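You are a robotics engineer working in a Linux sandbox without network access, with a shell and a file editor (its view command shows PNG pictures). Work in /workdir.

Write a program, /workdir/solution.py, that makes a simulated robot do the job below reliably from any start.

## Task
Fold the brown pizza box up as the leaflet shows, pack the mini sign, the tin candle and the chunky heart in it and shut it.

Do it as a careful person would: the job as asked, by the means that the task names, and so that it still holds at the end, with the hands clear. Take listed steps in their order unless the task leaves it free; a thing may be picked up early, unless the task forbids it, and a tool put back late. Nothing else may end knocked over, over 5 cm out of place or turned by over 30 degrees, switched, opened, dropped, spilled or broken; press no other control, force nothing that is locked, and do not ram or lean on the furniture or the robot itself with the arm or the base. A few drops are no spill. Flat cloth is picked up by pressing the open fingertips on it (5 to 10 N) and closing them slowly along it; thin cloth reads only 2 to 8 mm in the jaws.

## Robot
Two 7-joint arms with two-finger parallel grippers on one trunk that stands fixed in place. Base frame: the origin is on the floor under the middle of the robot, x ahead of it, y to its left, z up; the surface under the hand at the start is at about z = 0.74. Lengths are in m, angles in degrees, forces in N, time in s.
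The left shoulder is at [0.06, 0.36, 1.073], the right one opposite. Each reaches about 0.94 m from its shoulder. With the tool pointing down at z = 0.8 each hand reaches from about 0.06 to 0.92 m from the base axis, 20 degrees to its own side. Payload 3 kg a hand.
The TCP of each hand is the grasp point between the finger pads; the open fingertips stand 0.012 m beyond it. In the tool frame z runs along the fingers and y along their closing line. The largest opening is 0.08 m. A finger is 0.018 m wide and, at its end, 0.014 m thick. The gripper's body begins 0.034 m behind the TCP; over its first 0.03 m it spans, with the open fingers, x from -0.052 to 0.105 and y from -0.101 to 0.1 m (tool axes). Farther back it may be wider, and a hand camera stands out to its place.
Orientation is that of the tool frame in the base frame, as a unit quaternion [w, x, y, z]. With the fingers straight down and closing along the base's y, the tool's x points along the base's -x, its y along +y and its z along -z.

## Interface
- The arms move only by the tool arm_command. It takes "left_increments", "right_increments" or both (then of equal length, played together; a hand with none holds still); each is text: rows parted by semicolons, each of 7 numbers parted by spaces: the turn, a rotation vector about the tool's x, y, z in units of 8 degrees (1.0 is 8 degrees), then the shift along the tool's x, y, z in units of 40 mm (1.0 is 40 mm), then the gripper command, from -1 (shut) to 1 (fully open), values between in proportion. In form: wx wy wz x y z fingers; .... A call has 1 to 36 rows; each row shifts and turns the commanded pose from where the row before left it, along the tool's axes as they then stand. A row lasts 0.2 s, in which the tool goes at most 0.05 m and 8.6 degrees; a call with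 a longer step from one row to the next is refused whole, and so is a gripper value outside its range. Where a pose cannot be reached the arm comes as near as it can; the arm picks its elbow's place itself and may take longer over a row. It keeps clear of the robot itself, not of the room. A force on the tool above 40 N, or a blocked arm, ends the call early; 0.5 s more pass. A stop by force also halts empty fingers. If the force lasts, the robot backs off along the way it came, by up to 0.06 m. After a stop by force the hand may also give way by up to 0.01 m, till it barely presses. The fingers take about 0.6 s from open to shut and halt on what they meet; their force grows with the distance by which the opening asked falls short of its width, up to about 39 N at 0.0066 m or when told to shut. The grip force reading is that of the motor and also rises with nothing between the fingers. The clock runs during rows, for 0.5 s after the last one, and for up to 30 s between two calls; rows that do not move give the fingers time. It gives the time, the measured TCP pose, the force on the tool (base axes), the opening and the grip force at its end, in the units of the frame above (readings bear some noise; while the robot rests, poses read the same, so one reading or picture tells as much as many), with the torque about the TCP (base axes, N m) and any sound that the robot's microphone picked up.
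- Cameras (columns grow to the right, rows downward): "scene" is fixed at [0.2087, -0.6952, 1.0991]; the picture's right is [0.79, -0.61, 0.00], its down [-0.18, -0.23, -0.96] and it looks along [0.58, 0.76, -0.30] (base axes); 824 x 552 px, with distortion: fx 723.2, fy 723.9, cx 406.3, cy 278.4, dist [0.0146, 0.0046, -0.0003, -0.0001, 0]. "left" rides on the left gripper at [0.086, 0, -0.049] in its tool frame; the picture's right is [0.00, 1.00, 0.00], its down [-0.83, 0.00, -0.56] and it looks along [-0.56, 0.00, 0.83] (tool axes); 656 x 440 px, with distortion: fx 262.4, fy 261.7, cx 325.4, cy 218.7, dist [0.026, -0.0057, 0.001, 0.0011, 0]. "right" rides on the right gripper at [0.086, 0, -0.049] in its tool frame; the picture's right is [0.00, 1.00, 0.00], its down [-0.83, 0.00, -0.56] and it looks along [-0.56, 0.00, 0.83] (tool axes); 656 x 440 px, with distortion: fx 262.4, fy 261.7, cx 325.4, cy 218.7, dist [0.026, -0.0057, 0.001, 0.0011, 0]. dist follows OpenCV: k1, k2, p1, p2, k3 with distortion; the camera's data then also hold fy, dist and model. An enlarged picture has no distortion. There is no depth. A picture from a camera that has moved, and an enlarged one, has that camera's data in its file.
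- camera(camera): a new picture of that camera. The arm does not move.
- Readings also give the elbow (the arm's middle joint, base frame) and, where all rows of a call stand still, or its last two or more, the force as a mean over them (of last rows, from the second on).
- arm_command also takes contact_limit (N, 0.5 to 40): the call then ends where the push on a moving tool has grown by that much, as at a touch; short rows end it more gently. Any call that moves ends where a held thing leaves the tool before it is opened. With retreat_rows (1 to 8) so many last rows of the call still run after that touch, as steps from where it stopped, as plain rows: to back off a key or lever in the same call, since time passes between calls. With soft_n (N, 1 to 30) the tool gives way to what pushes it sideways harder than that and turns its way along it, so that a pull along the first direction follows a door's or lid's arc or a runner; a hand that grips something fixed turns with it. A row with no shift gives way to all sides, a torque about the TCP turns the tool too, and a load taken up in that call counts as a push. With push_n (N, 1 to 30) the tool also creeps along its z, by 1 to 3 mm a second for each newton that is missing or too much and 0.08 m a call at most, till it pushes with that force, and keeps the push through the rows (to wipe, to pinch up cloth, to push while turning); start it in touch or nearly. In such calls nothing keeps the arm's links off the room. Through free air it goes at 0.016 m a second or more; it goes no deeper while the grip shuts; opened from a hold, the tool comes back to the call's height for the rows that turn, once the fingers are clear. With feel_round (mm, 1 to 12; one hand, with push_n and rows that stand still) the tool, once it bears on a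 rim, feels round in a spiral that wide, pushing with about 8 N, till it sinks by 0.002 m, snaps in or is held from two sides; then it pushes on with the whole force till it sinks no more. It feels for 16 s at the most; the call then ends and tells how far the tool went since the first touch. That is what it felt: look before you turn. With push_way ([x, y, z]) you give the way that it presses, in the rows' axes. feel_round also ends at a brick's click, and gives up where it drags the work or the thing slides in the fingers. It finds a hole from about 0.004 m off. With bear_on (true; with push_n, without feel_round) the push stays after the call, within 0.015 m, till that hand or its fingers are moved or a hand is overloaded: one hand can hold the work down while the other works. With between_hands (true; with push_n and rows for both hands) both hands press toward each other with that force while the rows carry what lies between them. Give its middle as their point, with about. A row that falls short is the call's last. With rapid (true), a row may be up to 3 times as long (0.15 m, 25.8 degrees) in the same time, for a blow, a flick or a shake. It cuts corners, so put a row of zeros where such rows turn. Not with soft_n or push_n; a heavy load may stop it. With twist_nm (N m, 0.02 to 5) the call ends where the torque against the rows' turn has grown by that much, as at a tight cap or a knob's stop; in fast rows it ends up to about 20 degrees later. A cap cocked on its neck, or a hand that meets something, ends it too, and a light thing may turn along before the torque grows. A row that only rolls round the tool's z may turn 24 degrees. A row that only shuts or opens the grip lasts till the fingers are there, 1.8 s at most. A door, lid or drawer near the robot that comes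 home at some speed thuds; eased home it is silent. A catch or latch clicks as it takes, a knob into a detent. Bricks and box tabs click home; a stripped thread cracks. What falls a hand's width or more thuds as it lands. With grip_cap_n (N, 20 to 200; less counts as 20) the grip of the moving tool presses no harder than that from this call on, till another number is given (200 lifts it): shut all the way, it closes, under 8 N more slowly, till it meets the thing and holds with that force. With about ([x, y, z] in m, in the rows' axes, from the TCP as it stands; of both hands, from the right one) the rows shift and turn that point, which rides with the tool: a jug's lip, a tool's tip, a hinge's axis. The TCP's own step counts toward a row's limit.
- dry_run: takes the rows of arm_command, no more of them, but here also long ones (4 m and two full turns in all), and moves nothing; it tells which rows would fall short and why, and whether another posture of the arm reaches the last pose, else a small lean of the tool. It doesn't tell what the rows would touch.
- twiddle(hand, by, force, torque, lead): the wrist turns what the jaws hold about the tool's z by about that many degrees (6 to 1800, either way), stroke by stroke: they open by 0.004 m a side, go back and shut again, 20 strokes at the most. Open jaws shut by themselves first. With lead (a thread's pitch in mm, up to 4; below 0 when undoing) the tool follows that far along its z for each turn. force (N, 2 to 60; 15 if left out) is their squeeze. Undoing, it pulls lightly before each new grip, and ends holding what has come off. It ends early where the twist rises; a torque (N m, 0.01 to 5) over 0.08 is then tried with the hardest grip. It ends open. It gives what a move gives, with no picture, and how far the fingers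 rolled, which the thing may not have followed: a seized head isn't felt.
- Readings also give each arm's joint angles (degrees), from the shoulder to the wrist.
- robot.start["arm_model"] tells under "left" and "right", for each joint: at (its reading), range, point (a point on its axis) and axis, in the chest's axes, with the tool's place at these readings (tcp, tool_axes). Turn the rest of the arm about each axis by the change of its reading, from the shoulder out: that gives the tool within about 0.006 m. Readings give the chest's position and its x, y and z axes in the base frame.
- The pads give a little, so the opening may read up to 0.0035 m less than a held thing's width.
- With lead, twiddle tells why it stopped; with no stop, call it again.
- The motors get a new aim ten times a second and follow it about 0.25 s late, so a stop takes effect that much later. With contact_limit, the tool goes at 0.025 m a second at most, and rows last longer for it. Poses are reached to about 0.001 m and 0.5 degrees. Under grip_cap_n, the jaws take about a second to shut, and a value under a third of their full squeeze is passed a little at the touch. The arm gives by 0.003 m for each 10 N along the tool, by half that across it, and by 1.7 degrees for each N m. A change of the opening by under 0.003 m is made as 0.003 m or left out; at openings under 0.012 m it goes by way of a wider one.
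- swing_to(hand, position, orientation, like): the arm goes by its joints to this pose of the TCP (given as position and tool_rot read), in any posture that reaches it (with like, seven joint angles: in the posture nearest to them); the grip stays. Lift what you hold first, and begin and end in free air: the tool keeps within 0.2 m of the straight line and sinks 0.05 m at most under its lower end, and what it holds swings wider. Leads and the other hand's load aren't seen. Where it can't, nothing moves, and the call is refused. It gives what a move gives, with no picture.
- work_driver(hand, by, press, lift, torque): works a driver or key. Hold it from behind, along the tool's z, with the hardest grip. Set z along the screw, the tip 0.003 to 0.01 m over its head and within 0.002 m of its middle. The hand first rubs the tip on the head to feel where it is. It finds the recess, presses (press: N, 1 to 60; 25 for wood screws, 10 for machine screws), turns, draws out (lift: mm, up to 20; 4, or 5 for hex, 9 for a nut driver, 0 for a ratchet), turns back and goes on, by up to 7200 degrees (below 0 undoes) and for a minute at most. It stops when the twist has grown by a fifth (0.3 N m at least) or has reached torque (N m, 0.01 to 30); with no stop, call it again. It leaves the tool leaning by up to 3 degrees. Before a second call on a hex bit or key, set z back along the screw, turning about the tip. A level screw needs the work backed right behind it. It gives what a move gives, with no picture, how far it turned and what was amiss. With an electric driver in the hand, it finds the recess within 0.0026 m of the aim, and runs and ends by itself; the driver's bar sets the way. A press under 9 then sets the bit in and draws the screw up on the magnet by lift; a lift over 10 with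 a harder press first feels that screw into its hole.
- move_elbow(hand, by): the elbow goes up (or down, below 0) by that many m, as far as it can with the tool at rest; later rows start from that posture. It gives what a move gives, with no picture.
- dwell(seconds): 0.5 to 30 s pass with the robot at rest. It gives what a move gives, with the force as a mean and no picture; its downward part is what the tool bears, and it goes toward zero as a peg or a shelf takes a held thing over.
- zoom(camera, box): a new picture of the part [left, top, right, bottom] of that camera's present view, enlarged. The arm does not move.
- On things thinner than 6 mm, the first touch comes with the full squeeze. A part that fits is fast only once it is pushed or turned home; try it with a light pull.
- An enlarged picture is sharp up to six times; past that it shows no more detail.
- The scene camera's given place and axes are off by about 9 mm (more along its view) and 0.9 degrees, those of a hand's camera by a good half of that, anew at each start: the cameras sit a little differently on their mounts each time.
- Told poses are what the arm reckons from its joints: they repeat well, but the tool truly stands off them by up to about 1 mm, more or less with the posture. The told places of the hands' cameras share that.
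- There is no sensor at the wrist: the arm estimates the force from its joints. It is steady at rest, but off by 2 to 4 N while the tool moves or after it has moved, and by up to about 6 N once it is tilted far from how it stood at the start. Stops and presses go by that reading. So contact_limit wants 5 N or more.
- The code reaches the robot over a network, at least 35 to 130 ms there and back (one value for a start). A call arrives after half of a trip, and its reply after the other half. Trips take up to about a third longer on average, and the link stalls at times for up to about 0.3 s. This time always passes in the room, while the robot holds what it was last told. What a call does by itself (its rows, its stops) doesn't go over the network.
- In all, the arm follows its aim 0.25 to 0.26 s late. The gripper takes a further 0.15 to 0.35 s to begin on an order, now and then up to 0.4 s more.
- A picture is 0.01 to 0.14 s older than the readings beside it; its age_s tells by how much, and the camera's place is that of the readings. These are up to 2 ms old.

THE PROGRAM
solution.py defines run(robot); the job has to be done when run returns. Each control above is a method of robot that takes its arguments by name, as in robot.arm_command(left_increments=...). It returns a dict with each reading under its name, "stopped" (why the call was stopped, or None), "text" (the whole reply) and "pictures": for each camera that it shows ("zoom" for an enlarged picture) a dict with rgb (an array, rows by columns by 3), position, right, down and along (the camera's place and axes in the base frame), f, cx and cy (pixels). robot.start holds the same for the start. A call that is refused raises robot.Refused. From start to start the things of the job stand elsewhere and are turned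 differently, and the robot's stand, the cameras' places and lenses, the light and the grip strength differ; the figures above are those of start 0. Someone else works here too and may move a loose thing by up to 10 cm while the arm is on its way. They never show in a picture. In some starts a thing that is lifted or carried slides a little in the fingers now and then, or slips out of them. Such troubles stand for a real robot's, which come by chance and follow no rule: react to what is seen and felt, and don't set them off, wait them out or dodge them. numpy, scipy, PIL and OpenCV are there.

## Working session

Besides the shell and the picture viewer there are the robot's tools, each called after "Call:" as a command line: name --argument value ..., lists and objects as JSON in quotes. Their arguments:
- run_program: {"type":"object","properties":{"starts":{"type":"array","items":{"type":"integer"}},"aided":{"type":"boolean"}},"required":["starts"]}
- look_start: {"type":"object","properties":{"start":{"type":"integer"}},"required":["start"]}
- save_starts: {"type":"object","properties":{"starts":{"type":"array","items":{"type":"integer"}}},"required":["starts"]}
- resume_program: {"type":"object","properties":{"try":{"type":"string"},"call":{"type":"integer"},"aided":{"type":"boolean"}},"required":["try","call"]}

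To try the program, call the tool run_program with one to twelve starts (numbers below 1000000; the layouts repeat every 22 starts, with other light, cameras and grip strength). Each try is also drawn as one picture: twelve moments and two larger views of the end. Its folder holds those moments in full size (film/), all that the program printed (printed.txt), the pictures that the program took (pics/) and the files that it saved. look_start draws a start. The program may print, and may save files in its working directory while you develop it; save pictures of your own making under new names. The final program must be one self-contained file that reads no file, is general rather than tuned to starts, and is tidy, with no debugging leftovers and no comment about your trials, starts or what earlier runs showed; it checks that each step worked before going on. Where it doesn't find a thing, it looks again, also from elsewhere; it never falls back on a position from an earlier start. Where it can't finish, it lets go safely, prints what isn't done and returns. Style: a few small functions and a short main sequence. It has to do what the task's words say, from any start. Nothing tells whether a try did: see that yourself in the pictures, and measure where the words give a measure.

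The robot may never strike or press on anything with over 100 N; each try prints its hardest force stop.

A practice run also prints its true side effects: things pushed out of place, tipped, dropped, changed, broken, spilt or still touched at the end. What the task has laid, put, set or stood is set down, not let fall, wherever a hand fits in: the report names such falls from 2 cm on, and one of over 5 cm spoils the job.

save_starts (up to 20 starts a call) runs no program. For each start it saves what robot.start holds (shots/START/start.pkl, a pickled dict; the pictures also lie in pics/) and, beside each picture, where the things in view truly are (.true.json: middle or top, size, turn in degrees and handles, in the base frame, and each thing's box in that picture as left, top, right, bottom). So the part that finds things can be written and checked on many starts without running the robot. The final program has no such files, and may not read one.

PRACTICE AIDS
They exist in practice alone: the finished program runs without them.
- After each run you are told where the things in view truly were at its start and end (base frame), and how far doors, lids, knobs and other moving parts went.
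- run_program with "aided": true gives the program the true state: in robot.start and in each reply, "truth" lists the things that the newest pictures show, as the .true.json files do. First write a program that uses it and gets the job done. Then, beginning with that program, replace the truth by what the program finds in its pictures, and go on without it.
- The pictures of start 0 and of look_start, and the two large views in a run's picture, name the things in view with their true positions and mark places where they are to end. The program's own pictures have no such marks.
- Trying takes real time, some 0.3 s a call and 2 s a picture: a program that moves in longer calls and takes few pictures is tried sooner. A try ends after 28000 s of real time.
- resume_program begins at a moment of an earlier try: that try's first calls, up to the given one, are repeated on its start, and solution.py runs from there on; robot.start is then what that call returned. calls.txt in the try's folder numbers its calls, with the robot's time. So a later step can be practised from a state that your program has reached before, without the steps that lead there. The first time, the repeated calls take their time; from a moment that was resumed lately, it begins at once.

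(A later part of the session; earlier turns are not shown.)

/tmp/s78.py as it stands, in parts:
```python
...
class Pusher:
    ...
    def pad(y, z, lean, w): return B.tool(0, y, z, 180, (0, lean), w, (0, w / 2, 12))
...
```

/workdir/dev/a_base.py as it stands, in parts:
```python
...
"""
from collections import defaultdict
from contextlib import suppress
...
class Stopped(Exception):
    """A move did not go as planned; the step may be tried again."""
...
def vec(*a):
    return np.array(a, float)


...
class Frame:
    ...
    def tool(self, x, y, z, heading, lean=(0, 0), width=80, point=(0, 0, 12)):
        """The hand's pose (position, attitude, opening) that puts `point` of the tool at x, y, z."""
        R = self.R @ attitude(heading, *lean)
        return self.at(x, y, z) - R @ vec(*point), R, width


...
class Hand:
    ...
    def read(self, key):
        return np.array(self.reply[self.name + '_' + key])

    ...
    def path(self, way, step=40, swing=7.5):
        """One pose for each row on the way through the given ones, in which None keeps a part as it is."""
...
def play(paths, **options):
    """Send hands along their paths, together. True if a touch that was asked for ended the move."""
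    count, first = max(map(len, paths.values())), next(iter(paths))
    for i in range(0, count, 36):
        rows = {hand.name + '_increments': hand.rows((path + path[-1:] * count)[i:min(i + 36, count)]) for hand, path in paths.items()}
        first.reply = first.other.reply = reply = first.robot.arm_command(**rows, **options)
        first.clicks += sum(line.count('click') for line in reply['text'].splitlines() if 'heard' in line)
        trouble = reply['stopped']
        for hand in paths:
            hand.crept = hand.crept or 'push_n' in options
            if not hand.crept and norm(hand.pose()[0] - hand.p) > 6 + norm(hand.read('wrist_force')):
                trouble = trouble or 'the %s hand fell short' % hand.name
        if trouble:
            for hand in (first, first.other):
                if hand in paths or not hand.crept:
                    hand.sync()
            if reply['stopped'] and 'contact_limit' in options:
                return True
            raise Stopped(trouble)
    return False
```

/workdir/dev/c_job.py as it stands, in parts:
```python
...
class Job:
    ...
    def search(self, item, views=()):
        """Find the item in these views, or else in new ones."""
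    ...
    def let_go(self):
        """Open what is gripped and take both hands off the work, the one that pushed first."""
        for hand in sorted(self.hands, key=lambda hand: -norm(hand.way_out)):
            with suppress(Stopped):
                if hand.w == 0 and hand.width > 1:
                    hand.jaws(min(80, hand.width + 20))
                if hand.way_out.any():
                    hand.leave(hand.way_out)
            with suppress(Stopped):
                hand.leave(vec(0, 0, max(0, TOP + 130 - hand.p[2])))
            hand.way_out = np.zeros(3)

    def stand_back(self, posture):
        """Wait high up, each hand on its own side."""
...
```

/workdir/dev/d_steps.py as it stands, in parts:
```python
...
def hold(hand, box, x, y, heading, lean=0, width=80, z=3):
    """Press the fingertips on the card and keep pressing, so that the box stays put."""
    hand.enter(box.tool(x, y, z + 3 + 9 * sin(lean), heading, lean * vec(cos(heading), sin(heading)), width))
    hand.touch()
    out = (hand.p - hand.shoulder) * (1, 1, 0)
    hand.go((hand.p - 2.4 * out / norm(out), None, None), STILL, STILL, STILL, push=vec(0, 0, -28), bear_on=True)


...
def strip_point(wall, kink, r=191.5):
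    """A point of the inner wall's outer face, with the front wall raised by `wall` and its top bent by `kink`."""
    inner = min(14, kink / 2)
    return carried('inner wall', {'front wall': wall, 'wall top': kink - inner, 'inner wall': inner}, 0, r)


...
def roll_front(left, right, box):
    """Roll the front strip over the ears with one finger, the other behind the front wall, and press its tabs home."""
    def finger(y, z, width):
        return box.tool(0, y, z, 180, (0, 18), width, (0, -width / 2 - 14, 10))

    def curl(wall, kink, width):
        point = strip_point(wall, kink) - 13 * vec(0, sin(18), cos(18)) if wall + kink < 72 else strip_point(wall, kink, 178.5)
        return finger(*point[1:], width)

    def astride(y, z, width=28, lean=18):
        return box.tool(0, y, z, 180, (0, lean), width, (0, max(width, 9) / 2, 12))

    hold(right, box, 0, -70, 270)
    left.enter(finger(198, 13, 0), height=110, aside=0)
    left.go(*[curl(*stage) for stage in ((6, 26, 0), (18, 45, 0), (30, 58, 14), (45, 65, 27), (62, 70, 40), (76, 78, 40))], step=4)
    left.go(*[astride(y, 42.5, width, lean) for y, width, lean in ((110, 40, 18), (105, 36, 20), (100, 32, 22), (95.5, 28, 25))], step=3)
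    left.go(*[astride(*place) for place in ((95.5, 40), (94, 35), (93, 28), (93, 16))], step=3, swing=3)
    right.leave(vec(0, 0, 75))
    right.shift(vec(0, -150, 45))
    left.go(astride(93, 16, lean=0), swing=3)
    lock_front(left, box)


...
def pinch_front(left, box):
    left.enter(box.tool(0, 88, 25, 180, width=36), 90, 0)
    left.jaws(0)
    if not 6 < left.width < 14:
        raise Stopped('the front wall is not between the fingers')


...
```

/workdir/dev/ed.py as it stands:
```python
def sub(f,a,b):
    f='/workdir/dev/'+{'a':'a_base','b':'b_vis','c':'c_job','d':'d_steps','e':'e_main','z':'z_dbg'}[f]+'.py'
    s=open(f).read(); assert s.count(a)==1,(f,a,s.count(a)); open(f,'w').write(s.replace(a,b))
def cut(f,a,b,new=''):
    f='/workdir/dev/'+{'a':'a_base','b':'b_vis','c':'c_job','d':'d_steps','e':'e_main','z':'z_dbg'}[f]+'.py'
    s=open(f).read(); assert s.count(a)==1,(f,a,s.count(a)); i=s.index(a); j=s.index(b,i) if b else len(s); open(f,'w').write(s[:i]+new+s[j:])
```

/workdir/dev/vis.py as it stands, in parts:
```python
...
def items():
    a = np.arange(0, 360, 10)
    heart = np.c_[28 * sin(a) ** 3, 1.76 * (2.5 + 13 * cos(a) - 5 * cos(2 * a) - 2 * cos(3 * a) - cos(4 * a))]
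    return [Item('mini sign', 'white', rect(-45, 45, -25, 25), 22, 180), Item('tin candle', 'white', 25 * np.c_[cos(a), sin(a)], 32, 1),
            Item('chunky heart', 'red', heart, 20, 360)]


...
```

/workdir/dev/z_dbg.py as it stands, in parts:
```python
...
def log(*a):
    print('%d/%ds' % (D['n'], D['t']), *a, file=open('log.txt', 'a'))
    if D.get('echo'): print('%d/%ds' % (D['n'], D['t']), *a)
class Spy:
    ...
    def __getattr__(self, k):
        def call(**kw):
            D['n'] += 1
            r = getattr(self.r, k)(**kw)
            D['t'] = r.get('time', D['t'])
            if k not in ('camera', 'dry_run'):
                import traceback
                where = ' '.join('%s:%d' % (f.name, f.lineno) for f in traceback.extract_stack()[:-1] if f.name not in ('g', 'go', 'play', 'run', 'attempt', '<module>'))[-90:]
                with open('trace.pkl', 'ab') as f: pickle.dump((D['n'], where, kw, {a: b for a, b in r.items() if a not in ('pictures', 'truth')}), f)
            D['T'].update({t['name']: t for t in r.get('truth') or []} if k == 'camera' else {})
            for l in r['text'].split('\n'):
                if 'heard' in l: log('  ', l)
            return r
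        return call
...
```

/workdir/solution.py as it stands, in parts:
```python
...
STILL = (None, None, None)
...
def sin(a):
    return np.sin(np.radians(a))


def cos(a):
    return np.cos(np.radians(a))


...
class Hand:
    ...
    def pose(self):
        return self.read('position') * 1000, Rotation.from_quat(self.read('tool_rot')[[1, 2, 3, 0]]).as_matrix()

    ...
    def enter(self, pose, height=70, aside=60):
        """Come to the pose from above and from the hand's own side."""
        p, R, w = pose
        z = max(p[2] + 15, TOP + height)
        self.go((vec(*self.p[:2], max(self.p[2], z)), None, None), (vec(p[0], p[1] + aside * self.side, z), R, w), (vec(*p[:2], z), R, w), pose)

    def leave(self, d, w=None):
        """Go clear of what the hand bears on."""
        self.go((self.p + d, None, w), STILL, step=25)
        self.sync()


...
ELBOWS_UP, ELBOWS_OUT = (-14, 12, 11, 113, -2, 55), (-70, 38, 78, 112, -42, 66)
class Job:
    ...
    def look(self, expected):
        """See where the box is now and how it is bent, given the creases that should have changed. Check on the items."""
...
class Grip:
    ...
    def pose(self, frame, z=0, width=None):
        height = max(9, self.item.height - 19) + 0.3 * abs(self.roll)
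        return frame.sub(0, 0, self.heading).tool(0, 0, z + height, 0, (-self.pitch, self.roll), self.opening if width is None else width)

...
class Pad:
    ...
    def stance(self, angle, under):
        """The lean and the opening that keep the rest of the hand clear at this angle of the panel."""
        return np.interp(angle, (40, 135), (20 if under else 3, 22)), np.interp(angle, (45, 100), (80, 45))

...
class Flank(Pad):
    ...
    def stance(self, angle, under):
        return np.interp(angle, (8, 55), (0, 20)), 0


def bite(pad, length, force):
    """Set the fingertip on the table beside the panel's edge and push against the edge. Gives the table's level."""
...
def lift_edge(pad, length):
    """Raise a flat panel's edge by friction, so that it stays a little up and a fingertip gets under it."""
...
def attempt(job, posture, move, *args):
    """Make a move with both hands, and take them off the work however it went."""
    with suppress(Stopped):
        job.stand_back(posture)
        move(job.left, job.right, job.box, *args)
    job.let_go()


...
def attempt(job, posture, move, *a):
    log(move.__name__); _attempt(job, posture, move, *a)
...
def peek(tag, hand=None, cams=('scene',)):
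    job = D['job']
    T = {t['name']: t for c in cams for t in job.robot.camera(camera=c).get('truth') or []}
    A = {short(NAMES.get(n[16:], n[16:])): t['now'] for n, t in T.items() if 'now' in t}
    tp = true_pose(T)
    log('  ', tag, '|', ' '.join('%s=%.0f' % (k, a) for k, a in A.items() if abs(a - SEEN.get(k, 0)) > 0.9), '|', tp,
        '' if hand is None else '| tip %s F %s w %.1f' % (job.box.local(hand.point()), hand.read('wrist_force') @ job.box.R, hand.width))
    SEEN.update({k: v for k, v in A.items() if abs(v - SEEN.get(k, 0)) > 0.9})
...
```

Call:
resume_program --try "109_start6" --call 83 --aided true

```text
start 6: the program ran to its end; ended at 306 s after 70 calls; force stops 0; side effects: shipper is still touched; shipper inner is still touched; shipper right side is still touched; shipper left side is still touched; picture: runs/111_start6/film.png
truly, at the start (base frame, m): brown pizza box middle [0.574, 0.095, 0.741], turned -177.0 degrees; mini sign middle [0.618, -0.327, 0.751], turned -92.0 degrees; brown pizza box inside top [0.574, 0.094, 0.743], turned -177.0 degrees; tin candle middle [0.844, -0.317, 0.756], turned -105.0 degrees; chunky heart middle [0.659, 0.348, 0.75], turned 83.0 degrees; brown pizza box front wall middle [0.567, 0.211, 0.741], turned to -0.0 degrees (shut 90.0, open 0.0); brown pizza box wall top middle [0.566, 0.238, 0.741], turned to -0.0 degrees (shut 90.0, open 0.0); brown pizza box inner wall middle [0.564, 0.265, 0.741], turned to 0.0 degrees (shut 90.0, open 0.0); brown pizza box left front ear middle [0.678, 0.219, 0.741], turned to -0.0 degrees (shut 90.0, open 0.0); brown pizza box left side middle [0.684, 0.102, 0.741], turned to 0.0 degrees (shut 90.0, open 0.0); brown pizza box right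 front ear middle [0.457, 0.206, 0.741], turned to -0.0 degrees (shut 90.0, open 0.0); brown pizza box right lid wing middle [0.486, -0.139, 0.741], turned to 0.0 degrees (shut 90.0, open 0.0); brown pizza box right side middle [0.463, 0.089, 0.741], turned to -0.0 degrees (shut 90.0, open 0.0); brown pizza box lid flap middle [0.593, -0.236, 0.741], turned to 0.0 degrees (shut 90.0, open 0.0); brown pizza box lid middle [0.587, -0.131, 0.741], turned to 0.0 degrees (shut 90.0, open 0.0); brown pizza box back wall middle [0.58, -0.02, 0.741], turned to -0.0 degrees (shut 90.0, open 0.0)
truly, at the end (base frame, m): brown pizza box middle [0.545, 0.106, 0.741], turned -179.0 degrees; mini sign middle [0.666, -0.346, 0.751], turned -93.0 degrees; brown pizza box inside top [0.545, 0.104, 0.743], turned -179.0 degrees; tin candle middle [0.844, -0.317, 0.756], turned -105.0 degrees; chunky heart middle [0.659, 0.348, 0.75], turned 83.0 degrees; brown pizza box wall top middle [0.543, 0.193, 0.79], turned to 86.4 degrees (shut 90.0, open 0.0); brown pizza box inner wall middle [0.543, 0.167, 0.784], turned to 16.9 degrees (shut 90.0, open 0.0); brown pizza box front wall middle [0.543, 0.197, 0.766], turned to 91.1 degrees (shut 90.0, open 0.0); brown pizza box back wall middle [0.547, -0.01, 0.741], turned to 0.3 degrees (shut 90.0, open 0.0); brown pizza box left front ear middle [0.601, 0.188, 0.765], turned to 105.1 degrees (shut 90.0, open 0.0); brown pizza box right front ear middle [0.485, 0.185, 0.765], turned to 105.8 degrees (shut 90.0, open 0.0); brown pizza box left side middle [0.63, 0.108, 0.766], turned to 91.6 degrees (shut 90.0, open 0.0); brown pizza box left back ear middle [0.649, -0.001, 0.766], turned to -37.7 degrees (shut 90.0, open 0.0); brown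 pizza box right side middle [0.459, 0.104, 0.766], turned to 91.7 degrees (shut 90.0, open 0.0); brown pizza box right back ear middle [0.445, -0.006, 0.766], turned to -37.6 degrees (shut 90.0, open 0.0); brown pizza box lid middle [0.55, -0.12, 0.742], turned to -0.3 degrees (shut 90.0, open 0.0)
truly, parts that move: brown pizza box front wall turns from 90 (shut) to 0 (open) degrees: -0 at the start, -0 to 91.2 on the way, 91.1 at the end; brown pizza box wall top turns from 90 (shut) to 0 (open) degrees: -0 at the start, -0 to 86.6 on the way, 86.4 at the end; brown pizza box inner wall turns from 90 (shut) to 0 (open) degrees: 0 at the start, 0 to 16.9 on the way, 16.9 at the end; brown pizza box left front ear turns from 90 (shut) to 0 (open) degrees: -0 at the start, -76.7 to 105.7 on the way, 105.1 at the end; brown pizza box left side turns from 90 (shut) to 0 (open) degrees: 0 at the start, 0 to 160.5 on the way, 91.6 at the end; brown pizza box right front ear turns from 90 (shut) to 0 (open) degrees: -0 at the start, -75.9 to 106.9 on the way, 105.8 at the end; brown pizza box right lid wing turns from 90 (shut) to 0 (open) degrees: 0 at the start, 0 to 0.3 on the way, 0.3 at the end; brown pizza box right side turns from 90 (shut) to 0 (open) degrees: -0 at the start, -0.8 to 160.2 on the way, 91.7 at the end
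98/208s  look [545.2 107.1   0.8] err [ 0.5  1.  -0.5] ffe=81(81) nfe=83(82) fs=83(82) ns=78(82)
98/208s crease_front
106/231s    bite 13 level 1.3 [100.3  -6.2   0.8] [11.6  0.9  6.8]
111/240s    bite 13 level 1.4 [99.7 -6.6  1.1] [12.6 -0.6  3.5]
116/251s    bite 13 level 1.4 [99.6 -6.5  1. ] [12.1 -0.2  5.6]
124/269s  look [545.3 106.5   0.8] err [ 0.6  0.6 -0.5] wt=17(24) FW=9(5) iw=-1(1)
131/289s    curl | iw=8 wt=49 FW=28 ffe=81 nfe=82 fs=82 fbe=-38 ns=82 nbe=-38 | [544.8 105.8   1.3] | tip [ -0.2 158.4  56.3] F [ 0.2  3.3 -1.6] w 13.7
133/292s    curl | wt=60 iw=10 FW=61 ffe=84 nfe=84 | [544.8 105.8   1.3] | tip [  0.3 123.   63.9] F [1.3 3.5 0.7] w 40.1
135/294s    curl | wt=70 FW=75 ffe=87 nfe=87 | [544.8 105.8   1.3] | tip [  0.2 101.9  56.3] F [3.2 1.7 2.9] w 40.3
137/296s    astride 110 | wt=71 FW=85 ffe=98 nfe=99 fs=83 ns=83 | [544.8 105.8   1.3] | tip [ 0.5 91.1 51.6] F [0.7 1.2 7. ] w 40.5
139/297s    astride 105 | wt=74 iw=9 ffe=100 nfe=100 | [544.8 105.8   1.3] | tip [ 0.3 88.  50.7] F [2.  0.8 6.2] w 35.8
141/298s    astride 100 | iw=8 FW=87 ffe=101 nfe=101 fs=84 ns=84 | [544.8 105.8   1.3] | tip [ 0.6 84.9 50.6] F [2.6 2.4 4. ] w 32.0
143/300s    astride 95.5 | ffe=100 nfe=100 | [544.8 105.8   1.3] | tip [ 0.2 83.  50.2] F [4.  0.  4.5] w 28.3
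145/301s    down (95.5, 40) | wt=78 iw=12 FW=89 ffe=103 nfe=104 fs=87 ns=87 | [544.8 105.8   1.3] | tip [ 0.4 81.3 48.4] F [ 0.4  0.1 10.9] w 28.4
147/302s    down (94, 35) | wt=82 FW=91 ffe=106 nfe=107 fs=89 ns=89 | [544.8 105.8   1.3] | tip [ 0.6 79.5 45.5] F [-1.  -2.4 16.7] w 29.0
149/303s    down (93.5, 32) | wt=83 iw=13 | [544.8 105.8   1.3] | tip [ 0.4 79.6 44.7] F [-1.9 -0.6 22.8] w 29.0
151/305s    down (93, 28) | wt=87 iw=15 fs=91 ns=92 | [544.8 105.8   1.3] | tip [ 0.5 79.6 42.4] F [-3.4  0.3 26.3] w 29.0
153/306s    down (93, 24) | iw=17 nfe=106 | [544.8 105.8   1.3] | tip [ 0.5 79.9 42.1] F [-5.   2.4 35.4] w 29.2
```

```bash
cd /workdir; ls -d runs/10[5-9]*; grep -H "fs=\|ns=" runs/10[6-8]*/log.txt | cut -c1-200; for r in runs/107* runs/108*; do echo $r; ls $r; done 2>/dev/null | head -30; grep -h "def go" -A25 runs/108*/solution.py 2>/dev/null | head -60
```

```text
runs/105_start1
runs/106_start0
runs/106_start1
runs/106_start11
runs/107_start11
runs/108_start11
runs/109_start14
runs/109_start6
runs/106_start0/log.txt:80/155s  look [641.6 104.5   3.3] err [-1.1 -2.2 -0.2] fs=74(74) ffe=-7(-7) fbe=-7(-7)
runs/106_start0/log.txt:93/183s  look [644.  103.7   4.1] err [-0.7 -2.9 -0.1] ns=65(64) nfe=-4(-0) nbe=1()
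runs/106_start0/log.txt:152/318s  look [654.2  59.6   6.7] err [-0.6 -2.4  0.1] fs=72(72) ns=65(64) ffe=90(76) nfe=80(74) FW=58(56) wt=1(30) iw=28(1)
runs/106_start0/log.txt:181/386s  look [648.4  81.2  10.9] err [-2.8 17.4 -0. ] fs=68(66) ns=63(64) ffe=83(75) nfe=82(79) FW=81(59) wt=2(30) iw=20(2)
runs/106_start0/log.txt:234/515s  look [655.6  37.   -2.5] err [-0.6 -2.9  0. ] fs=58(59) ns=50(58) ffe=92(94) nfe=90(95) FW=93(63) wt=16(64) iw=11(1)
runs/106_start0/log.txt:256/566s  look [660.4  30.1  -2.5] err [-0.5 -2.8  0.2] fs=74(74) ns=61(64) ffe=90(94) nfe=91(95) FW=88(63) wt=23(64) iw=14(2)
runs/106_start1/log.txt:74/147s  look [593.1  95.9   2.4] err [-0.1  1.1  0.3] fs=73(74) ffe=-6(-6) fbe=-6(-6)
runs/106_start1/log.txt:88/176s  look [595.2  95.4   3. ] err [-0.1  1.2  0.4] ns=72(75) nfe=-11(-10) nbe=-7()
runs/106_start1/log.txt:147/302s  look [596.2  78.1   3. ] err [-2.6 41.7 -0. ] fs=71(74) ns=77(75) ffe=90(74) nfe=70(74) FW=81(49) wt=0(39) iw=41(4)
runs/106_start1/log.txt:165/338s  look [598.4  48.4   2.8] err [-0.6 24.  -0.2] fs=69(71) ns=75(74) ffe=90(72) nfe=90(74) FW=82(49) wt=-7(39) iw=33(4)
runs/106_start1/log.txt:187/383s  look [600.6  11.2   3.2] err [-0.   0.9  0.4] fs=73() ns=70() ffe=89(74) nfe=90(74) FW=87(49) wt=-12(50) iw=26(4)
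runs/106_start1/log.txt:216/450s  look [598.8  68.4   3.4] err [ 0.2 -1.4  0.1] fs=71(74) ns=77(75) ffe=76(74) nfe=90(75) FW=55(51) wt=3(50) iw=47(4)
runs/106_start11/log.txt:94/187s  look [595.2 108.4   1.9] err [ 0.1  0.8 -0.5] fs=73(74) ffe=-7(-8) fbe=-6(-8)
runs/106_start11/log.txt:107/211s  look [595.9 108.5   2.3] err [-0.5  1.1 -0.6] ns=35(30) nfe=2(-0) nbe=-1()
runs/106_start11/log.txt:121/240s  look [597.3 107.6   2.7] err [ 0.   0.7 -0.6] ns=72(75) nfe=-7(-10) nbe=-7()
runs/106_start11/log.txt:193/401s  look [582.9 129.4  -6. ] err [-0.1  1.2 -0.3] fs=74(74) ns=32(75) ffe=54(73) nfe=51(73) FW=50(46) wt=11(55) iw=87(43)
runs/106_start11/log.txt:226/477s  look [610.4 102.6  -6. ] err [ 0.3  1.6 -0.6] fs=74(74) ns=81(75) ffe=92(73) nfe=90(73) FW=50(46) wt=32(50) iw=61(43)
runs/106_start11/log.txt:257/545s  look [609.8  96.9  -6.6] err [ 0.8  1.1 -0.3] fs=91(89) ns=88(89) ffe=88(90) nfe=90(90) FW=90(89) wt=91(90) iw=89(90)
runs/107_start11/log.txt:88/176s    top | ffe=-19 fs=144 fbe=-19 | [594.8 108.4   2.4] | tip [27.9 60.1 38.2] F [ 4.7 -1.8 13.8] w 44.8
runs/107_start11/log.txt:90/177s    more | ffe=-31 fs=148 fbe=-31 | [594.8 108.4   2.4] | tip [26.3 60.1 35.7] F [ 1.1 -1.6 15.7] w 44.0
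runs/107_start11/log.txt:92/178s    more | ffe=-47 fs=152 fbe=-47 | [594.8 108.4   2.4] | tip [25.7 60.  32.8] F [-1.3 -0.2 14.9] w 44.0
runs/107_start11/log.txt:94/179s    more | ffe=-69 fs=158 fbe=-69 | [594.8 108.4   2.4] | tip [23.7 60.  28.7] F [-2.4  0.6 11.9] w 43.7
runs/107_start11/log.txt:96/180s    more | ffe=-74 fs=160 fbe=-74 | [594.8 108.4   2.4] | tip [23.7 60.  27.8] F [-3.   1.2 15. ] w 43.7
runs/107_start11/log.txt:98/181s    more | ffe=-77 fs=160 fbe=-77 | [594.8 108.4   2.4] | tip [23.6 59.9 26.9] F [-4.8  1.6 19.9] w 42.9
runs/107_start11/log.txt:107/193s  look [594.8 108.5   1.8] err [ 0.2  0.8 -0.4] fs=93(93) ffe=-38(-40) fbe=-38()
runs/108_start11/log.txt:121/227s  look [592.4 109.7   2.9] err [-0.2  0.5 -0.4] fs=36(1) ffe=-7(0) fbe=-10()
runs/108_start11/log.txt:157/305s  look [595.  111.3   1.2] err [ 0.1  0.7 -0.6] fs=79(80) ffe=-26(-26) fbe=-23()
runs/108_start11/log.txt:172/338s  look [595.8 110.8   1.5] err [ 0.5  0.6 -0.5] ns=80(80) nfe=-34(-34) nbe=-8()
runs/108_start11/log.txt:227/467s  look [597.1 110.6   1.4] err [-0.6  1.2 -0.3] fs=77(78) ns=77(80) ffe=63(76) nfe=61(78) FW=53(46) wt=-3(42) iw=46(2)
runs/108_start11/log.txt:241/502s  look [598.5 109.6   1.3] err [-0.9  1.3 -0.3] fs=76(78) ns=79(80) ffe=90(78) nfe=89(79) FW=55(50) wt=7(42) iw=36(2)
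runs/108_start11/log.txt:256/538s  look [600.  109.2   1.2] err [-0.7  1.6 -0.4] fs=76(78) ns=80(80) ffe=90(78) nfe=90(79) FW=55(51) wt=6(42) iw=36(2)
runs/108_start11/log.txt:270/573s  look [602.3 108.6   1.1] err [-1.   1.7 -0.2] fs=76(78) ns=81(80) ffe=90(78) nfe=90(79) FW=54(52) wt=19(42) iw=25(2)
runs/107_start11
calls.txt
film
film.png
log.txt
look_107.pkl
pics
printed.txt
solution.py
state_107.pkl
trace.pkl
runs/108_start11
calls.txt
film
film.png
log.txt
look_121.pkl
look_132.pkl
look_157.pkl
look_172.pkl
look_187.pkl
look_213.pkl
look_227.pkl
look_241.pkl
look_256.pkl
look_270.pkl
pics
printed.txt
solution.py
state_121.pkl
    def go(self, *way, step=40, swing=7.5, push=None, **options):
        if push is not None:
            options.update(push_n=float(norm(push)), push_way=list(push @ self.R / norm(push)))
        return play({self: self.path(way, step, swing)}, **options)

    def can(self, *way):
        """Whether the arm could go through these poses."""
        state = self.p, self.R, self.w
        rows = self.rows(self.path(way, 150, 30))
        self.p, self.R, self.w = state
        try:
            return self.name + ' hand would fall short' not in self.robot.dry_run(**{self.name + '_increments': rows})
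        except self.robot.Refused:
            return False

    def take_posture(self, joints):
        """Keep the tool where it is, and bring the first six joints as near to these angles as that allows."""
        with suppress(self.robot.Refused):
            self.reply = self.other.reply = self.robot.swing_to(hand=self.name, position=list(self.read('position')), orientation=list(self.read('tool_rot')),
                                                                like=[*joints, self.read('joint angles')[6]])
            self.sync()

    def shift(self, d, w=None, **options):
        return self.go((self.p + d, None, w), **options)

    def jaws(self, w):
--
    def gone(self, views):
        """Whether bare table shows where the item was."""
        top = np.array([[self.frame.at(*p, self.height) for p in along_outline(0.7 * self.outline, 4)[0]]])
        own, brown = (vec(*[view.read(getattr(view, colour), view.pixel(top)).mean() for view in views]) for colour in (self.colour, 'brown'))
        return ((own < 1) & (brown < 0.2)).any() and not (own > 1).any()

    def best_match(self, views, xs, ys, yaws, flank=()):
        """Where the item's top matches best, be it in light or in shade; None if it is not clearly seen."""
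        lettering = np.ones((int(2.5 / (xs[1] - xs[0])) * 2 + 1,) * 2)
        plan = cv2.morphologyEx(common(views, self.colour, xs, ys, self.height), cv2.MORPH_CLOSE, lettering)
        matches = [match(above(plan, level), xs, ys, [self.outline], yaws, 10, flank) for level in (0.7, 0.85, 1, 1.12)]
        frame, score = max(matches, key=lambda found: found[1])
        return frame if score > 0.72 else None

    def find(self, views, table):
        """Look for the item all over the table; True if it is seen."""
        xs, ys = np.arange(table.near - 20, table.near + 530, 2.5), np.arange(table.right - 20, table.left + 20, 2.5)
        frame = self.best_match(views, xs, ys, range(0, self.period, 6))
        if frame:
            self.frame = frame
            self.sight(min(views, key=lambda view: norm(view.eye - frame.o)), 70)
        return bool(frame)

    def sight(self, view, around=150):
        """Place the item exactly from one close view, in which its flanks show too; True if it is seen."""
        frame = self.frame
--
def go(job):
    def show(t): log(t, *[(h.read('joint angles'), h.read('elbow')*1000, h.pose()[0]) for h in job.hands])
    def swing(self, joints, f=Hand.take_posture):
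        r = self.reply; f(self, joints); log('swing', self.reply is not r)
    Hand.take_posture = swing
    job.stand_back(ELBOWS_UP); show('up')
```

```bash
cd /workdir; grep -h "def go(job)" -A25 runs/107*/solution.py | head -40; sh dev/build res 109_start6 45 <<'E'
MODE = {}
def bend(pad, length, now, top, overhangs=False):
    hand, under, offset = pad.hand, overhangs or now > 14, 0
    def at(angle):
        lean = pad.stance(angle, under)[0]
        lap = np.interp(angle, (35, 70), (12 if under else 4, 8))
        r, lower = (length, lap) if angle < 90 - lean else (length - lap, 0)
        u = r * cos(angle) + 1.5 * sin(angle) - lower * sin(lean) - np.interp(angle, (35, 90), (3, 0) if under else (0, -5))
        z = r * sin(angle) + 1.5 - 1.5 * cos(angle) - lower * cos(lean)
        p, R, w = pad.pose(u, z if overhangs or not under else max(z, 3), angle, under)
        return p + offset, R, w
    if under:
        hand.enter(pad.pose(length + 8, -12 if overhangs else 5, 0, under))
        hand.go(at(0 if overhangs else 10), step=8)
    else:
        lift_edge(pad, length)
        bite(pad, length, 15)
        offset = hand.p - at(4)[0]
    hand.go(*[at(a) for a in np.r_[np.arange(8, 50, 5), np.linspace(53, top - 15, 12), np.linspace(top - 14, top, 12)]], STILL, STILL, STILL)
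    if not overhangs:
        hand.robot.dwell(seconds=6)
    peek('top', hand)
    hand.go(*[at(a) for a in np.linspace(top, 0.55 * top - 6, 30 if overhangs else 7)])
    peek('back', hand)
    hand.leave(hand.way_out)
    peek('left', hand)
def go(job):
    attempt(job, ELBOWS_OUT, fold_far_side)
    job.look({'far side': 88, 'far front ear': -34, 'far back ear': -34})
    attempt(job, ELBOWS_OUT, fold_near_side)
    job.look({'near side': 88, 'near front ear': -34, 'near back ear': -34, 'far side': 88})
    attempt(job, ELBOWS_OUT, fold_front_ears)
    job.look({'far front ear': 72, 'near front ear': 72, 'far side': 88, 'near side': 88})
E
```

```text
def go(job):
    left, right, box = job.left, job.right, job.box
    play({hand: hand.path([(hand.p + vec(0, 110 * hand.side, 0), None, None)]) for hand in job.hands})
    g = Hand.go
    def spy(self, *way, **k):
        r = g(self, *way, **k)
        if len(way) == 24:
            peek('top', self)
            for i in range(6):
                g(self, (self.p + box.R @ vec(-0.5, 0, -2.5), None, None), STILL); peek('more', self)
        return r
    Hand.go = spy
    try: fold_far_side(left, right, box)
    except Stopped: pass
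    job.let_go(); job.look({'far side': 85, 'far front ear': -20, 'far back ear': -20})
```

Call:
resume_program --try "109_start6" --call 45 --aided true

```text
start 6: the program ran to its end; ended at 236 s after 68 calls; force stops 0; side effects: none; picture: runs/112_start6/film.png
truly, at the start (base frame, m): brown pizza box middle [0.574, 0.095, 0.741], turned -177.0 degrees; mini sign middle [0.618, -0.327, 0.751], turned -92.0 degrees; brown pizza box inside top [0.574, 0.094, 0.743], turned -177.0 degrees; tin candle middle [0.844, -0.317, 0.756], turned -105.0 degrees; chunky heart middle [0.659, 0.348, 0.75], turned 83.0 degrees; brown pizza box front wall middle [0.567, 0.211, 0.741], turned to -0.0 degrees (shut 90.0, open 0.0); brown pizza box wall top middle [0.566, 0.238, 0.741], turned to -0.0 degrees (shut 90.0, open 0.0); brown pizza box inner wall middle [0.564, 0.265, 0.741], turned to 0.0 degrees (shut 90.0, open 0.0); brown pizza box left front ear middle [0.678, 0.219, 0.741], turned to -0.0 degrees (shut 90.0, open 0.0); brown pizza box left side middle [0.684, 0.102, 0.741], turned to 0.0 degrees (shut 90.0, open 0.0); brown pizza box right front ear middle [0.457, 0.206, 0.741], turned to -0.0 degrees (shut 90.0, open 0.0); brown pizza box right lid wing middle [0.486, -0.139, 0.741], turned to 0.0 degrees (shut 90.0, open 0.0); brown pizza box right side middle [0.463, 0.089, 0.741], turned to -0.0 degrees (shut 90.0, open 0.0); brown pizza box lid flap middle [0.593, -0.236, 0.741], turned to 0.0 degrees (shut 90.0, open 0.0); brown pizza box lid middle [0.587, -0.131, 0.741], turned to 0.0 degrees (shut 90.0, open 0.0); brown pizza box back wall middle [0.58, -0.02, 0.741], turned to -0.0 degrees (shut 90.0, open 0.0)
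truly, at the end (base frame, m): brown pizza box middle [0.544, 0.107, 0.742], turned -178.0 degrees; mini sign middle [0.666, -0.346, 0.751], turned -93.0 degrees; brown pizza box inside top [0.544, 0.106, 0.743], turned -178.0 degrees; tin candle middle [0.844, -0.317, 0.756], turned -105.0 degrees; chunky heart middle [0.659, 0.348, 0.75], turned 83.0 degrees; brown pizza box left front ear middle [0.6, 0.205, 0.767], turned to 74.3 degrees (shut 90.0, open 0.0); brown pizza box right front ear middle [0.48, 0.202, 0.768], turned to 73.1 degrees (shut 90.0, open 0.0); brown pizza box wall top middle [0.54, 0.25, 0.742], turned to 0.0 degrees (shut 90.0, open 0.0); brown pizza box inner wall middle [0.539, 0.277, 0.742], turned to 0.0 degrees (shut 90.0, open 0.0); brown pizza box lid flap middle [0.553, -0.225, 0.742], turned to 0.1 degrees (shut 90.0, open 0.0); brown pizza box front wall middle [0.541, 0.223, 0.742], turned to 0.0 degrees (shut 90.0, open 0.0); brown pizza box lid middle [0.55, -0.119, 0.741], turned to 0.1 degrees (shut 90.0, open 0.0); brown pizza box left lid wing middle [0.651, -0.119, 0.742], turned to 0.4 degrees (shut 90.0, open 0.0); brown pizza box right lid wing middle [0.45, -0.125, 0.742], turned to 0.3 degrees (shut 90.0, open 0.0); brown pizza box left side middle [0.631, 0.11, 0.766], turned to 87.9 degrees (shut 90.0, open 0.0); brown pizza box right side middle [0.455, 0.105, 0.766], turned to 83.7 degrees (shut 90.0, open 0.0)
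truly, parts that move: brown pizza box front wall turns from 90 (shut) to 0 (open) degrees: -0 at the start, -0 to 0.2 on the way, 0 at the end; brown pizza box wall top turns from 90 (shut) to 0 (open) degrees: -0 at the start, -0 to -0 on the way, 0 at the end; brown pizza box inner wall turns from 90 (shut) to 0 (open) degrees: 0 at the start, 0 to 0 on the way, 0 at the end; brown pizza box left front ear turns from 90 (shut) to 0 (open) degrees: -0 at the start, -78.4 to 74.4 on the way, 74.3 at the end; brown pizza box left side turns from 90 (shut) to 0 (open) degrees: 0 at the start, 0 to 160.8 on the way, 87.9 at the end; brown pizza box right front ear turns from 90 (shut) to 0 (open) degrees: -0 at the start, -74.9 to 73.1 on the way, 73.1 at the end; brown pizza box right lid wing turns from 90 (shut) to 0 (open) degrees: 0 at the start, 0 to 0.3 on the way, 0.3 at the end; brown pizza box right side turns from 90 (shut) to 0 (open) degrees: -0 at the start, -0.2 to 159.9 on the way, 83.7 at the end
45/0s fold_far_side
55/111s    bite 15 level 1.0 [45.  49.2  0.9] [14.2 -0.4  1.6]
56/113s    arc 8 [83.1 35.5 22.3] [ 1.5 -0.1 -0.1]
61/122s    bite 17 level 1.5 [43.  49.3  1.1] [15.8 -1.2  1.5]
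62/124s    arc 8 [84.8 39.  24. ] [12.1  1.5 -2.8]
66/131s    bite 15 level 1.3 [42.1 48.   0.9] [11.9 -1.6  2.8]
67/138s    arc 36 [26.3 37.  24.4] [ 3.1  0.6 21.9]
69/145s    top | fs=161 ffe=-78 fbe=-78 | [543.2 108.4   1.4] | tip [26.3 37.  24.4] F [ 3.1  0.6 21.9] w 44.5
71/148s    back | fs=95 ffe=-44 fbe=-44 | [543.2 108.4   1.4] | tip [58.1 37.2 46.2] F [-0.3 -0.1 -1.2] w 52.4
73/149s    left |  | [543.2 108.4   1.4] | tip [83. 38. 46.] F [-1.2 -0.9 -0.7] w 52.4
79/156s  look [543.7 108.2   1. ] err [ 0.8  0.5 -0.4] fs=92(91) ffe=-42(-44) fbe=-43()
79/156s fold_near_side
87/182s    arc 36 [-29.  -59.2  26.5] [-2.4 -2.2 16.2]
88/182s    top | nbe=-75 ns=160 fs=87 nfe=-75 | [544.4 107.4   1.6] | tip [-29.  -59.2  26.5] F [-2.4 -2.2 16.2] w 44.3
90/189s    back | nbe=-38 ns=89 nfe=-38 | [544.4 107.4   1.6] | tip [-67.2 -59.8  53.4] F [-1.1  1.  -1.1] w 52.9
92/190s    left |  | [544.4 107.4   1.6] | tip [-91.9 -59.7  53. ] F [ 0.   1.7 -0.4] w 52.9
98/198s  look [544.4 107.9   1.2] err [ 0.5  0.6 -0.6] ns=89(89) nfe=-36(-38) nbe=-34() fs=87(87)
98/198s fold_front_ears
113/235s  look [544.3 108.1   1.2] err [ 0.6  0.8 -0.5] ffe=70(74) nfe=74(73) fs=89(88) ns=81(84)
```

```bash
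cd /workdir; cat > /tmp/roll_trace.py <<'E'
def roll_trace(left, right, box):
    def finger(y, z, width):
        return box.tool(0, y, z, 180, (0, 18), width, (0, -width / 2 - 14, 10))
    def curl(wall, kink, width):
        point = strip_point(wall, kink) - 13 * vec(0, sin(18), cos(18)) if wall + kink < 72 else strip_point(wall, kink, 178.5)
        return finger(*point[1:], width)
    def astride(y, z, width=28, lean=18):
        return box.tool(0, y, z, 180, (0, lean), width, (0, max(width, 9) / 2, 12))
    hold(right, box, 0, -70, 270)
    left.enter(finger(198, 13, 0), height=110, aside=0)
    left.go(*[curl(*stage) for stage in ((6, 26, 0), (18, 45, 0), (30, 58, 14), (45, 65, 27))], step=4)
    over = [curl(62, 70, 40), curl(76, 78, 40)] + [astride(y, 42.5, width, lean) for y, width, lean in ((110, 40, 18), (105, 36, 20), (100, 32, 22), (95.5, 28, 25))] + [astride(95.5, 40)]
    left.go(*over, astride(94, 36), step=3, swing=3)
    peek('first', left)
    left.go(*over[::-1], step=3, swing=3)
    peek('back', left)
    for i, pose in enumerate(over):
        left.go(pose, step=3, swing=3)
        peek('over %d' % i, left)
    for place in ((94, 35), (93.5, 32), (93, 28), (93, 24), (93, 20), (93, 16)):
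        left.go(astride(*place), step=3, swing=3)
        peek('down %s' % (place,), left)
        if abs(left.read('wrist_force')[2]) > 28: break
E
(cat /tmp/roll_trace.py; cat <<'E'
def go(job):
    left, right, box = job.left, job.right, job.box
    job.stand_back(ELBOWS_OUT)
    roll_trace(left, right, job.box)
E
) | sh dev/build res 111_start6 124
```

```text
(no output)
```

Call:
resume_program --try "111_start6" --call 124 --aided true

```text
start 6: the program ran to its end; ended at 317 s after 36 calls; force stops 0; side effects: shipper is still touched; shipper inner is still touched; shipper right side is still touched; shipper left side is still touched; picture: runs/113_start6/film.png
truly, at the start (base frame, m): brown pizza box middle [0.574, 0.095, 0.741], turned -177.0 degrees; mini sign middle [0.618, -0.327, 0.751], turned -92.0 degrees; brown pizza box inside top [0.574, 0.094, 0.743], turned -177.0 degrees; tin candle middle [0.844, -0.317, 0.756], turned -105.0 degrees; chunky heart middle [0.659, 0.348, 0.75], turned 83.0 degrees; brown pizza box front wall middle [0.567, 0.211, 0.741], turned to -0.0 degrees (shut 90.0, open 0.0); brown pizza box wall top middle [0.566, 0.238, 0.741], turned to -0.0 degrees (shut 90.0, open 0.0); brown pizza box inner wall middle [0.564, 0.265, 0.741], turned to 0.0 degrees (shut 90.0, open 0.0); brown pizza box left front ear middle [0.678, 0.219, 0.741], turned to -0.0 degrees (shut 90.0, open 0.0); brown pizza box left side middle [0.684, 0.102, 0.741], turned to 0.0 degrees (shut 90.0, open 0.0); brown pizza box right front ear middle [0.457, 0.206, 0.741], turned to -0.0 degrees (shut 90.0, open 0.0); brown pizza box right lid wing middle [0.486, -0.139, 0.741], turned to 0.0 degrees (shut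 90.0, open 0.0); brown pizza box right side middle [0.463, 0.089, 0.741], turned to -0.0 degrees (shut 90.0, open 0.0); brown pizza box lid flap middle [0.593, -0.236, 0.741], turned to 0.0 degrees (shut 90.0, open 0.0); brown pizza box lid middle [0.587, -0.131, 0.741], turned to 0.0 degrees (shut 90.0, open 0.0); brown pizza box back wall middle [0.58, -0.02, 0.741], turned to -0.0 degrees (shut 90.0, open 0.0)
truly, at the end (base frame, m): brown pizza box middle [0.545, 0.106, 0.741], turned -179.0 degrees; mini sign middle [0.666, -0.346, 0.751], turned -93.0 degrees; brown pizza box inside top [0.545, 0.105, 0.743], turned -179.0 degrees; tin candle middle [0.844, -0.317, 0.756], turned -105.0 degrees; chunky heart middle [0.659, 0.348, 0.75], turned 83.0 degrees; brown pizza box front wall middle [0.543, 0.198, 0.766], turned to 90.5 degrees (shut 90.0, open 0.0); brown pizza box inner wall middle [0.543, 0.176, 0.769], turned to 44.1 degrees (shut 90.0, open 0.0); brown pizza box wall top middle [0.543, 0.194, 0.789], turned to 98.4 degrees (shut 90.0, open 0.0); brown pizza box back wall middle [0.547, -0.01, 0.742], turned to 0.4 degrees (shut 90.0, open 0.0); brown pizza box left front ear middle [0.6, 0.195, 0.765], turned to 90.5 degrees (shut 90.0, open 0.0); brown pizza box right front ear middle [0.486, 0.193, 0.765], turned to 90.6 degrees (shut 90.0, open 0.0); brown pizza box left back ear middle [0.65, -0.001, 0.765], turned to -37.6 degrees (shut 90.0, open 0.0); brown pizza box left side middle [0.631, 0.108, 0.766], turned to 90.5 degrees (shut 90.0, open 0.0); brown pizza box right back ear middle [0.445, -0.006, 0.765], turned to -37.6 degrees (shut 90.0, open 0.0); brown pizza box right side middle [0.459, 0.104, 0.766], turned to 90.5 degrees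 (shut 90.0, open 0.0); brown pizza box lid middle [0.55, -0.12, 0.742], turned to -0.4 degrees (shut 90.0, open 0.0)
truly, parts that move: brown pizza box front wall turns from 90 (shut) to 0 (open) degrees: -0 at the start, -0 to 90.6 on the way, 90.5 at the end; brown pizza box wall top turns from 90 (shut) to 0 (open) degrees: -0 at the start, -0 to 98.6 on the way, 98.4 at the end; brown pizza box inner wall turns from 90 (shut) to 0 (open) degrees: 0 at the start, 0 to 44.1 on the way, 44.1 at the end; brown pizza box left front ear turns from 90 (shut) to 0 (open) degrees: -0 at the start, -38.1 to 107.2 on the way, 90.5 at the end; brown pizza box left side turns from 90 (shut) to 0 (open) degrees: 0 at the start, 0 to 90.5 on the way, 90.5 at the end; brown pizza box right front ear turns from 90 (shut) to 0 (open) degrees: -0 at the start, -37.7 to 107.6 on the way, 90.6 at the end; brown pizza box right lid wing turns from 90 (shut) to 0 (open) degrees: 0 at the start, 0 to 0.3 on the way, 0.3 at the end; brown pizza box right side turns from 90 (shut) to 0 (open) degrees: -0 at the start, -0 to 90.5 on the way, 90.5 at the end
132/294s    first | wt=79 iw=13 FW=90 ffe=107 nfe=108 fbe=-38 fs=88 nbe=-38 ns=88 | [544.8 106.    1.3] | tip [ 0.  79.8 46.9] F [-0.  -2.1 16.5] w 28.6
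134/299s    back | wt=67 iw=6 FW=60 ffe=87 nfe=87 | [544.8 106.    1.3] | tip [ -0.5 123.   63.3] F [ 2.5 -1.8 -0.7] w 39.8
136/300s    over 0 |  | [544.8 106.    1.3] | tip [ -0.6 122.9  63.2] F [ 2.9 -1.6 -0.5] w 39.8
138/302s    over 1 | wt=74 FW=74 ffe=88 nfe=88 | [544.8 106.2   1.3] | tip [ -0.3 102.8  56.7] F [1.1 0.8 1.3] w 39.8
140/304s    over 2 | wt=79 FW=83 ffe=89 nfe=89 | [544.8 106.2   1.3] | tip [-0.1 92.1 50.8] F [0.3 1.2 3. ] w 40.0
142/306s    over 3 | iw=7 FW=84 | [544.8 106.2   1.3] | tip [-0.1 88.9 50. ] F [2.2 1.1 2.6] w 36.0
144/307s    over 4 |  | [544.8 106.2   1.3] | tip [-0.3 85.8 49.9] F [2.1 1.7 1.4] w 32.0
146/309s    over 5 | FW=86 | [544.8 106.2   1.3] | tip [-0.  83.3 49.8] F [0.8 2.1 1.4] w 28.3
148/310s    over 6 | wt=86 iw=11 ffe=90 nfe=90 | [544.8 106.2   1.3] | tip [ 0.1 83.  46.4] F [0.5 2.  5.1] w 28.3
150/311s    down (94, 35) | wt=90 iw=13 FW=89 ffe=93 nfe=93 fs=89 ns=89 | [544.8 106.2   1.3] | tip [ 0.1 80.4 42.6] F [-0.9  1.   7.6] w 28.4
152/312s    down (93.5, 32) | wt=95 iw=15 | [544.8 106.2   1.3] | tip [-0.1 80.2 39.8] F [-2.  -0.2  9.2] w 28.4
154/313s    down (93, 28) | wt=98 FW=91 iw=21 fs=90 ns=90 | [544.8 106.2   1.3] | tip [ 0.2 80.4 36. ] F [-0.4  0.1  9.5] w 28.4
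156/314s    down (93, 24) | iw=29 | [544.8 106.2   1.3] | tip [ 0.4 79.7 31.9] F [ 1.  -0.8  7.9] w 28.4
158/316s    down (93, 20) | iw=36 ffe=92 nfe=92 | [544.8 106.2   1.3] | tip [ 0.1 79.5 27.5] F [ 0.9 -2.3  6.2] w 28.4
160/317s    down (93, 16) | iw=44 ffe=91 | [544.8 106.2   1.3] | tip [-0.  79.9 22.8] F [ 1.9 -2.5  4.8] w 28.4
```

```bash
cd /workdir; python - <<'E'
exec(open('/workdir/dev/ed.py').read())
cut('d', "    left.go(*[curl(*stage) for stage in ((6, 26, 0)", "    right.leave(vec(0, 0, 75))",
'''    left.go(*[curl(*stage) for stage in ((6, 26, 0), (18, 45, 0), (30, 58, 14), (45, 65, 27))], step=4)
    over = [curl(62, 70, 40), curl(76, 78, 40), astride(110, 42.5, 40), astride(105, 42.5, 36, 20), astride(100, 42.5, 32, 22),
            astride(95.5, 42.5, 28, 25), astride(95.5, 40), astride(94, 36)]
    # The first press sets the sides upright, and easing off lets the ears slip back against the front wall.
    left.go(*over, *over[-2:0:-1], *over, step=3, swing=3)
    if left.go(astride(93, 28), astride(93, 16), step=3, contact_limit=20):
        raise Stopped('the ears are in the way of the inner wall')
''')
sub('d', "left.enter(box.tool(0, 88, 25, 180, width=36), 90, 0)", "left.enter(box.tool(0, 88, 28, 180, width=36), 90, 0)")
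sub('c', """                if hand.w == 0 and hand.width > 1:
""", """                if hand.w < 80 and hand.width > 1:
""")
sub('a', """            if reply['stopped'] and 'contact_limit' in options:
""", """            # Card that only leaned on open fingers counts as held, too; that it has left them does no harm.
            if any('(%s hand): the held thing' % hand.name in trouble and hand.w > 0 for hand in (first, first.other)):
                row = i + int(re.search(r'row (\\d+)', trouble)[1])
                return play({hand: hand.path(path[min(row, len(path)) - 1:]) for hand, path in paths.items()}, **options)
            if reply['stopped'] and 'contact_limit' in options:
""")
sub('a', "from collections import defaultdict", "import re\nfrom collections import defaultdict")
sub('z', "                if 'heard' in l: log('  ', l)", "                if 'heard' in l: log('  ', l)\n            if 'held thing' in (r.get('stopped') or ''): log('  ', r['stopped'][:60])")
E
sh dev/build dbg
```

```text
(no output)
```

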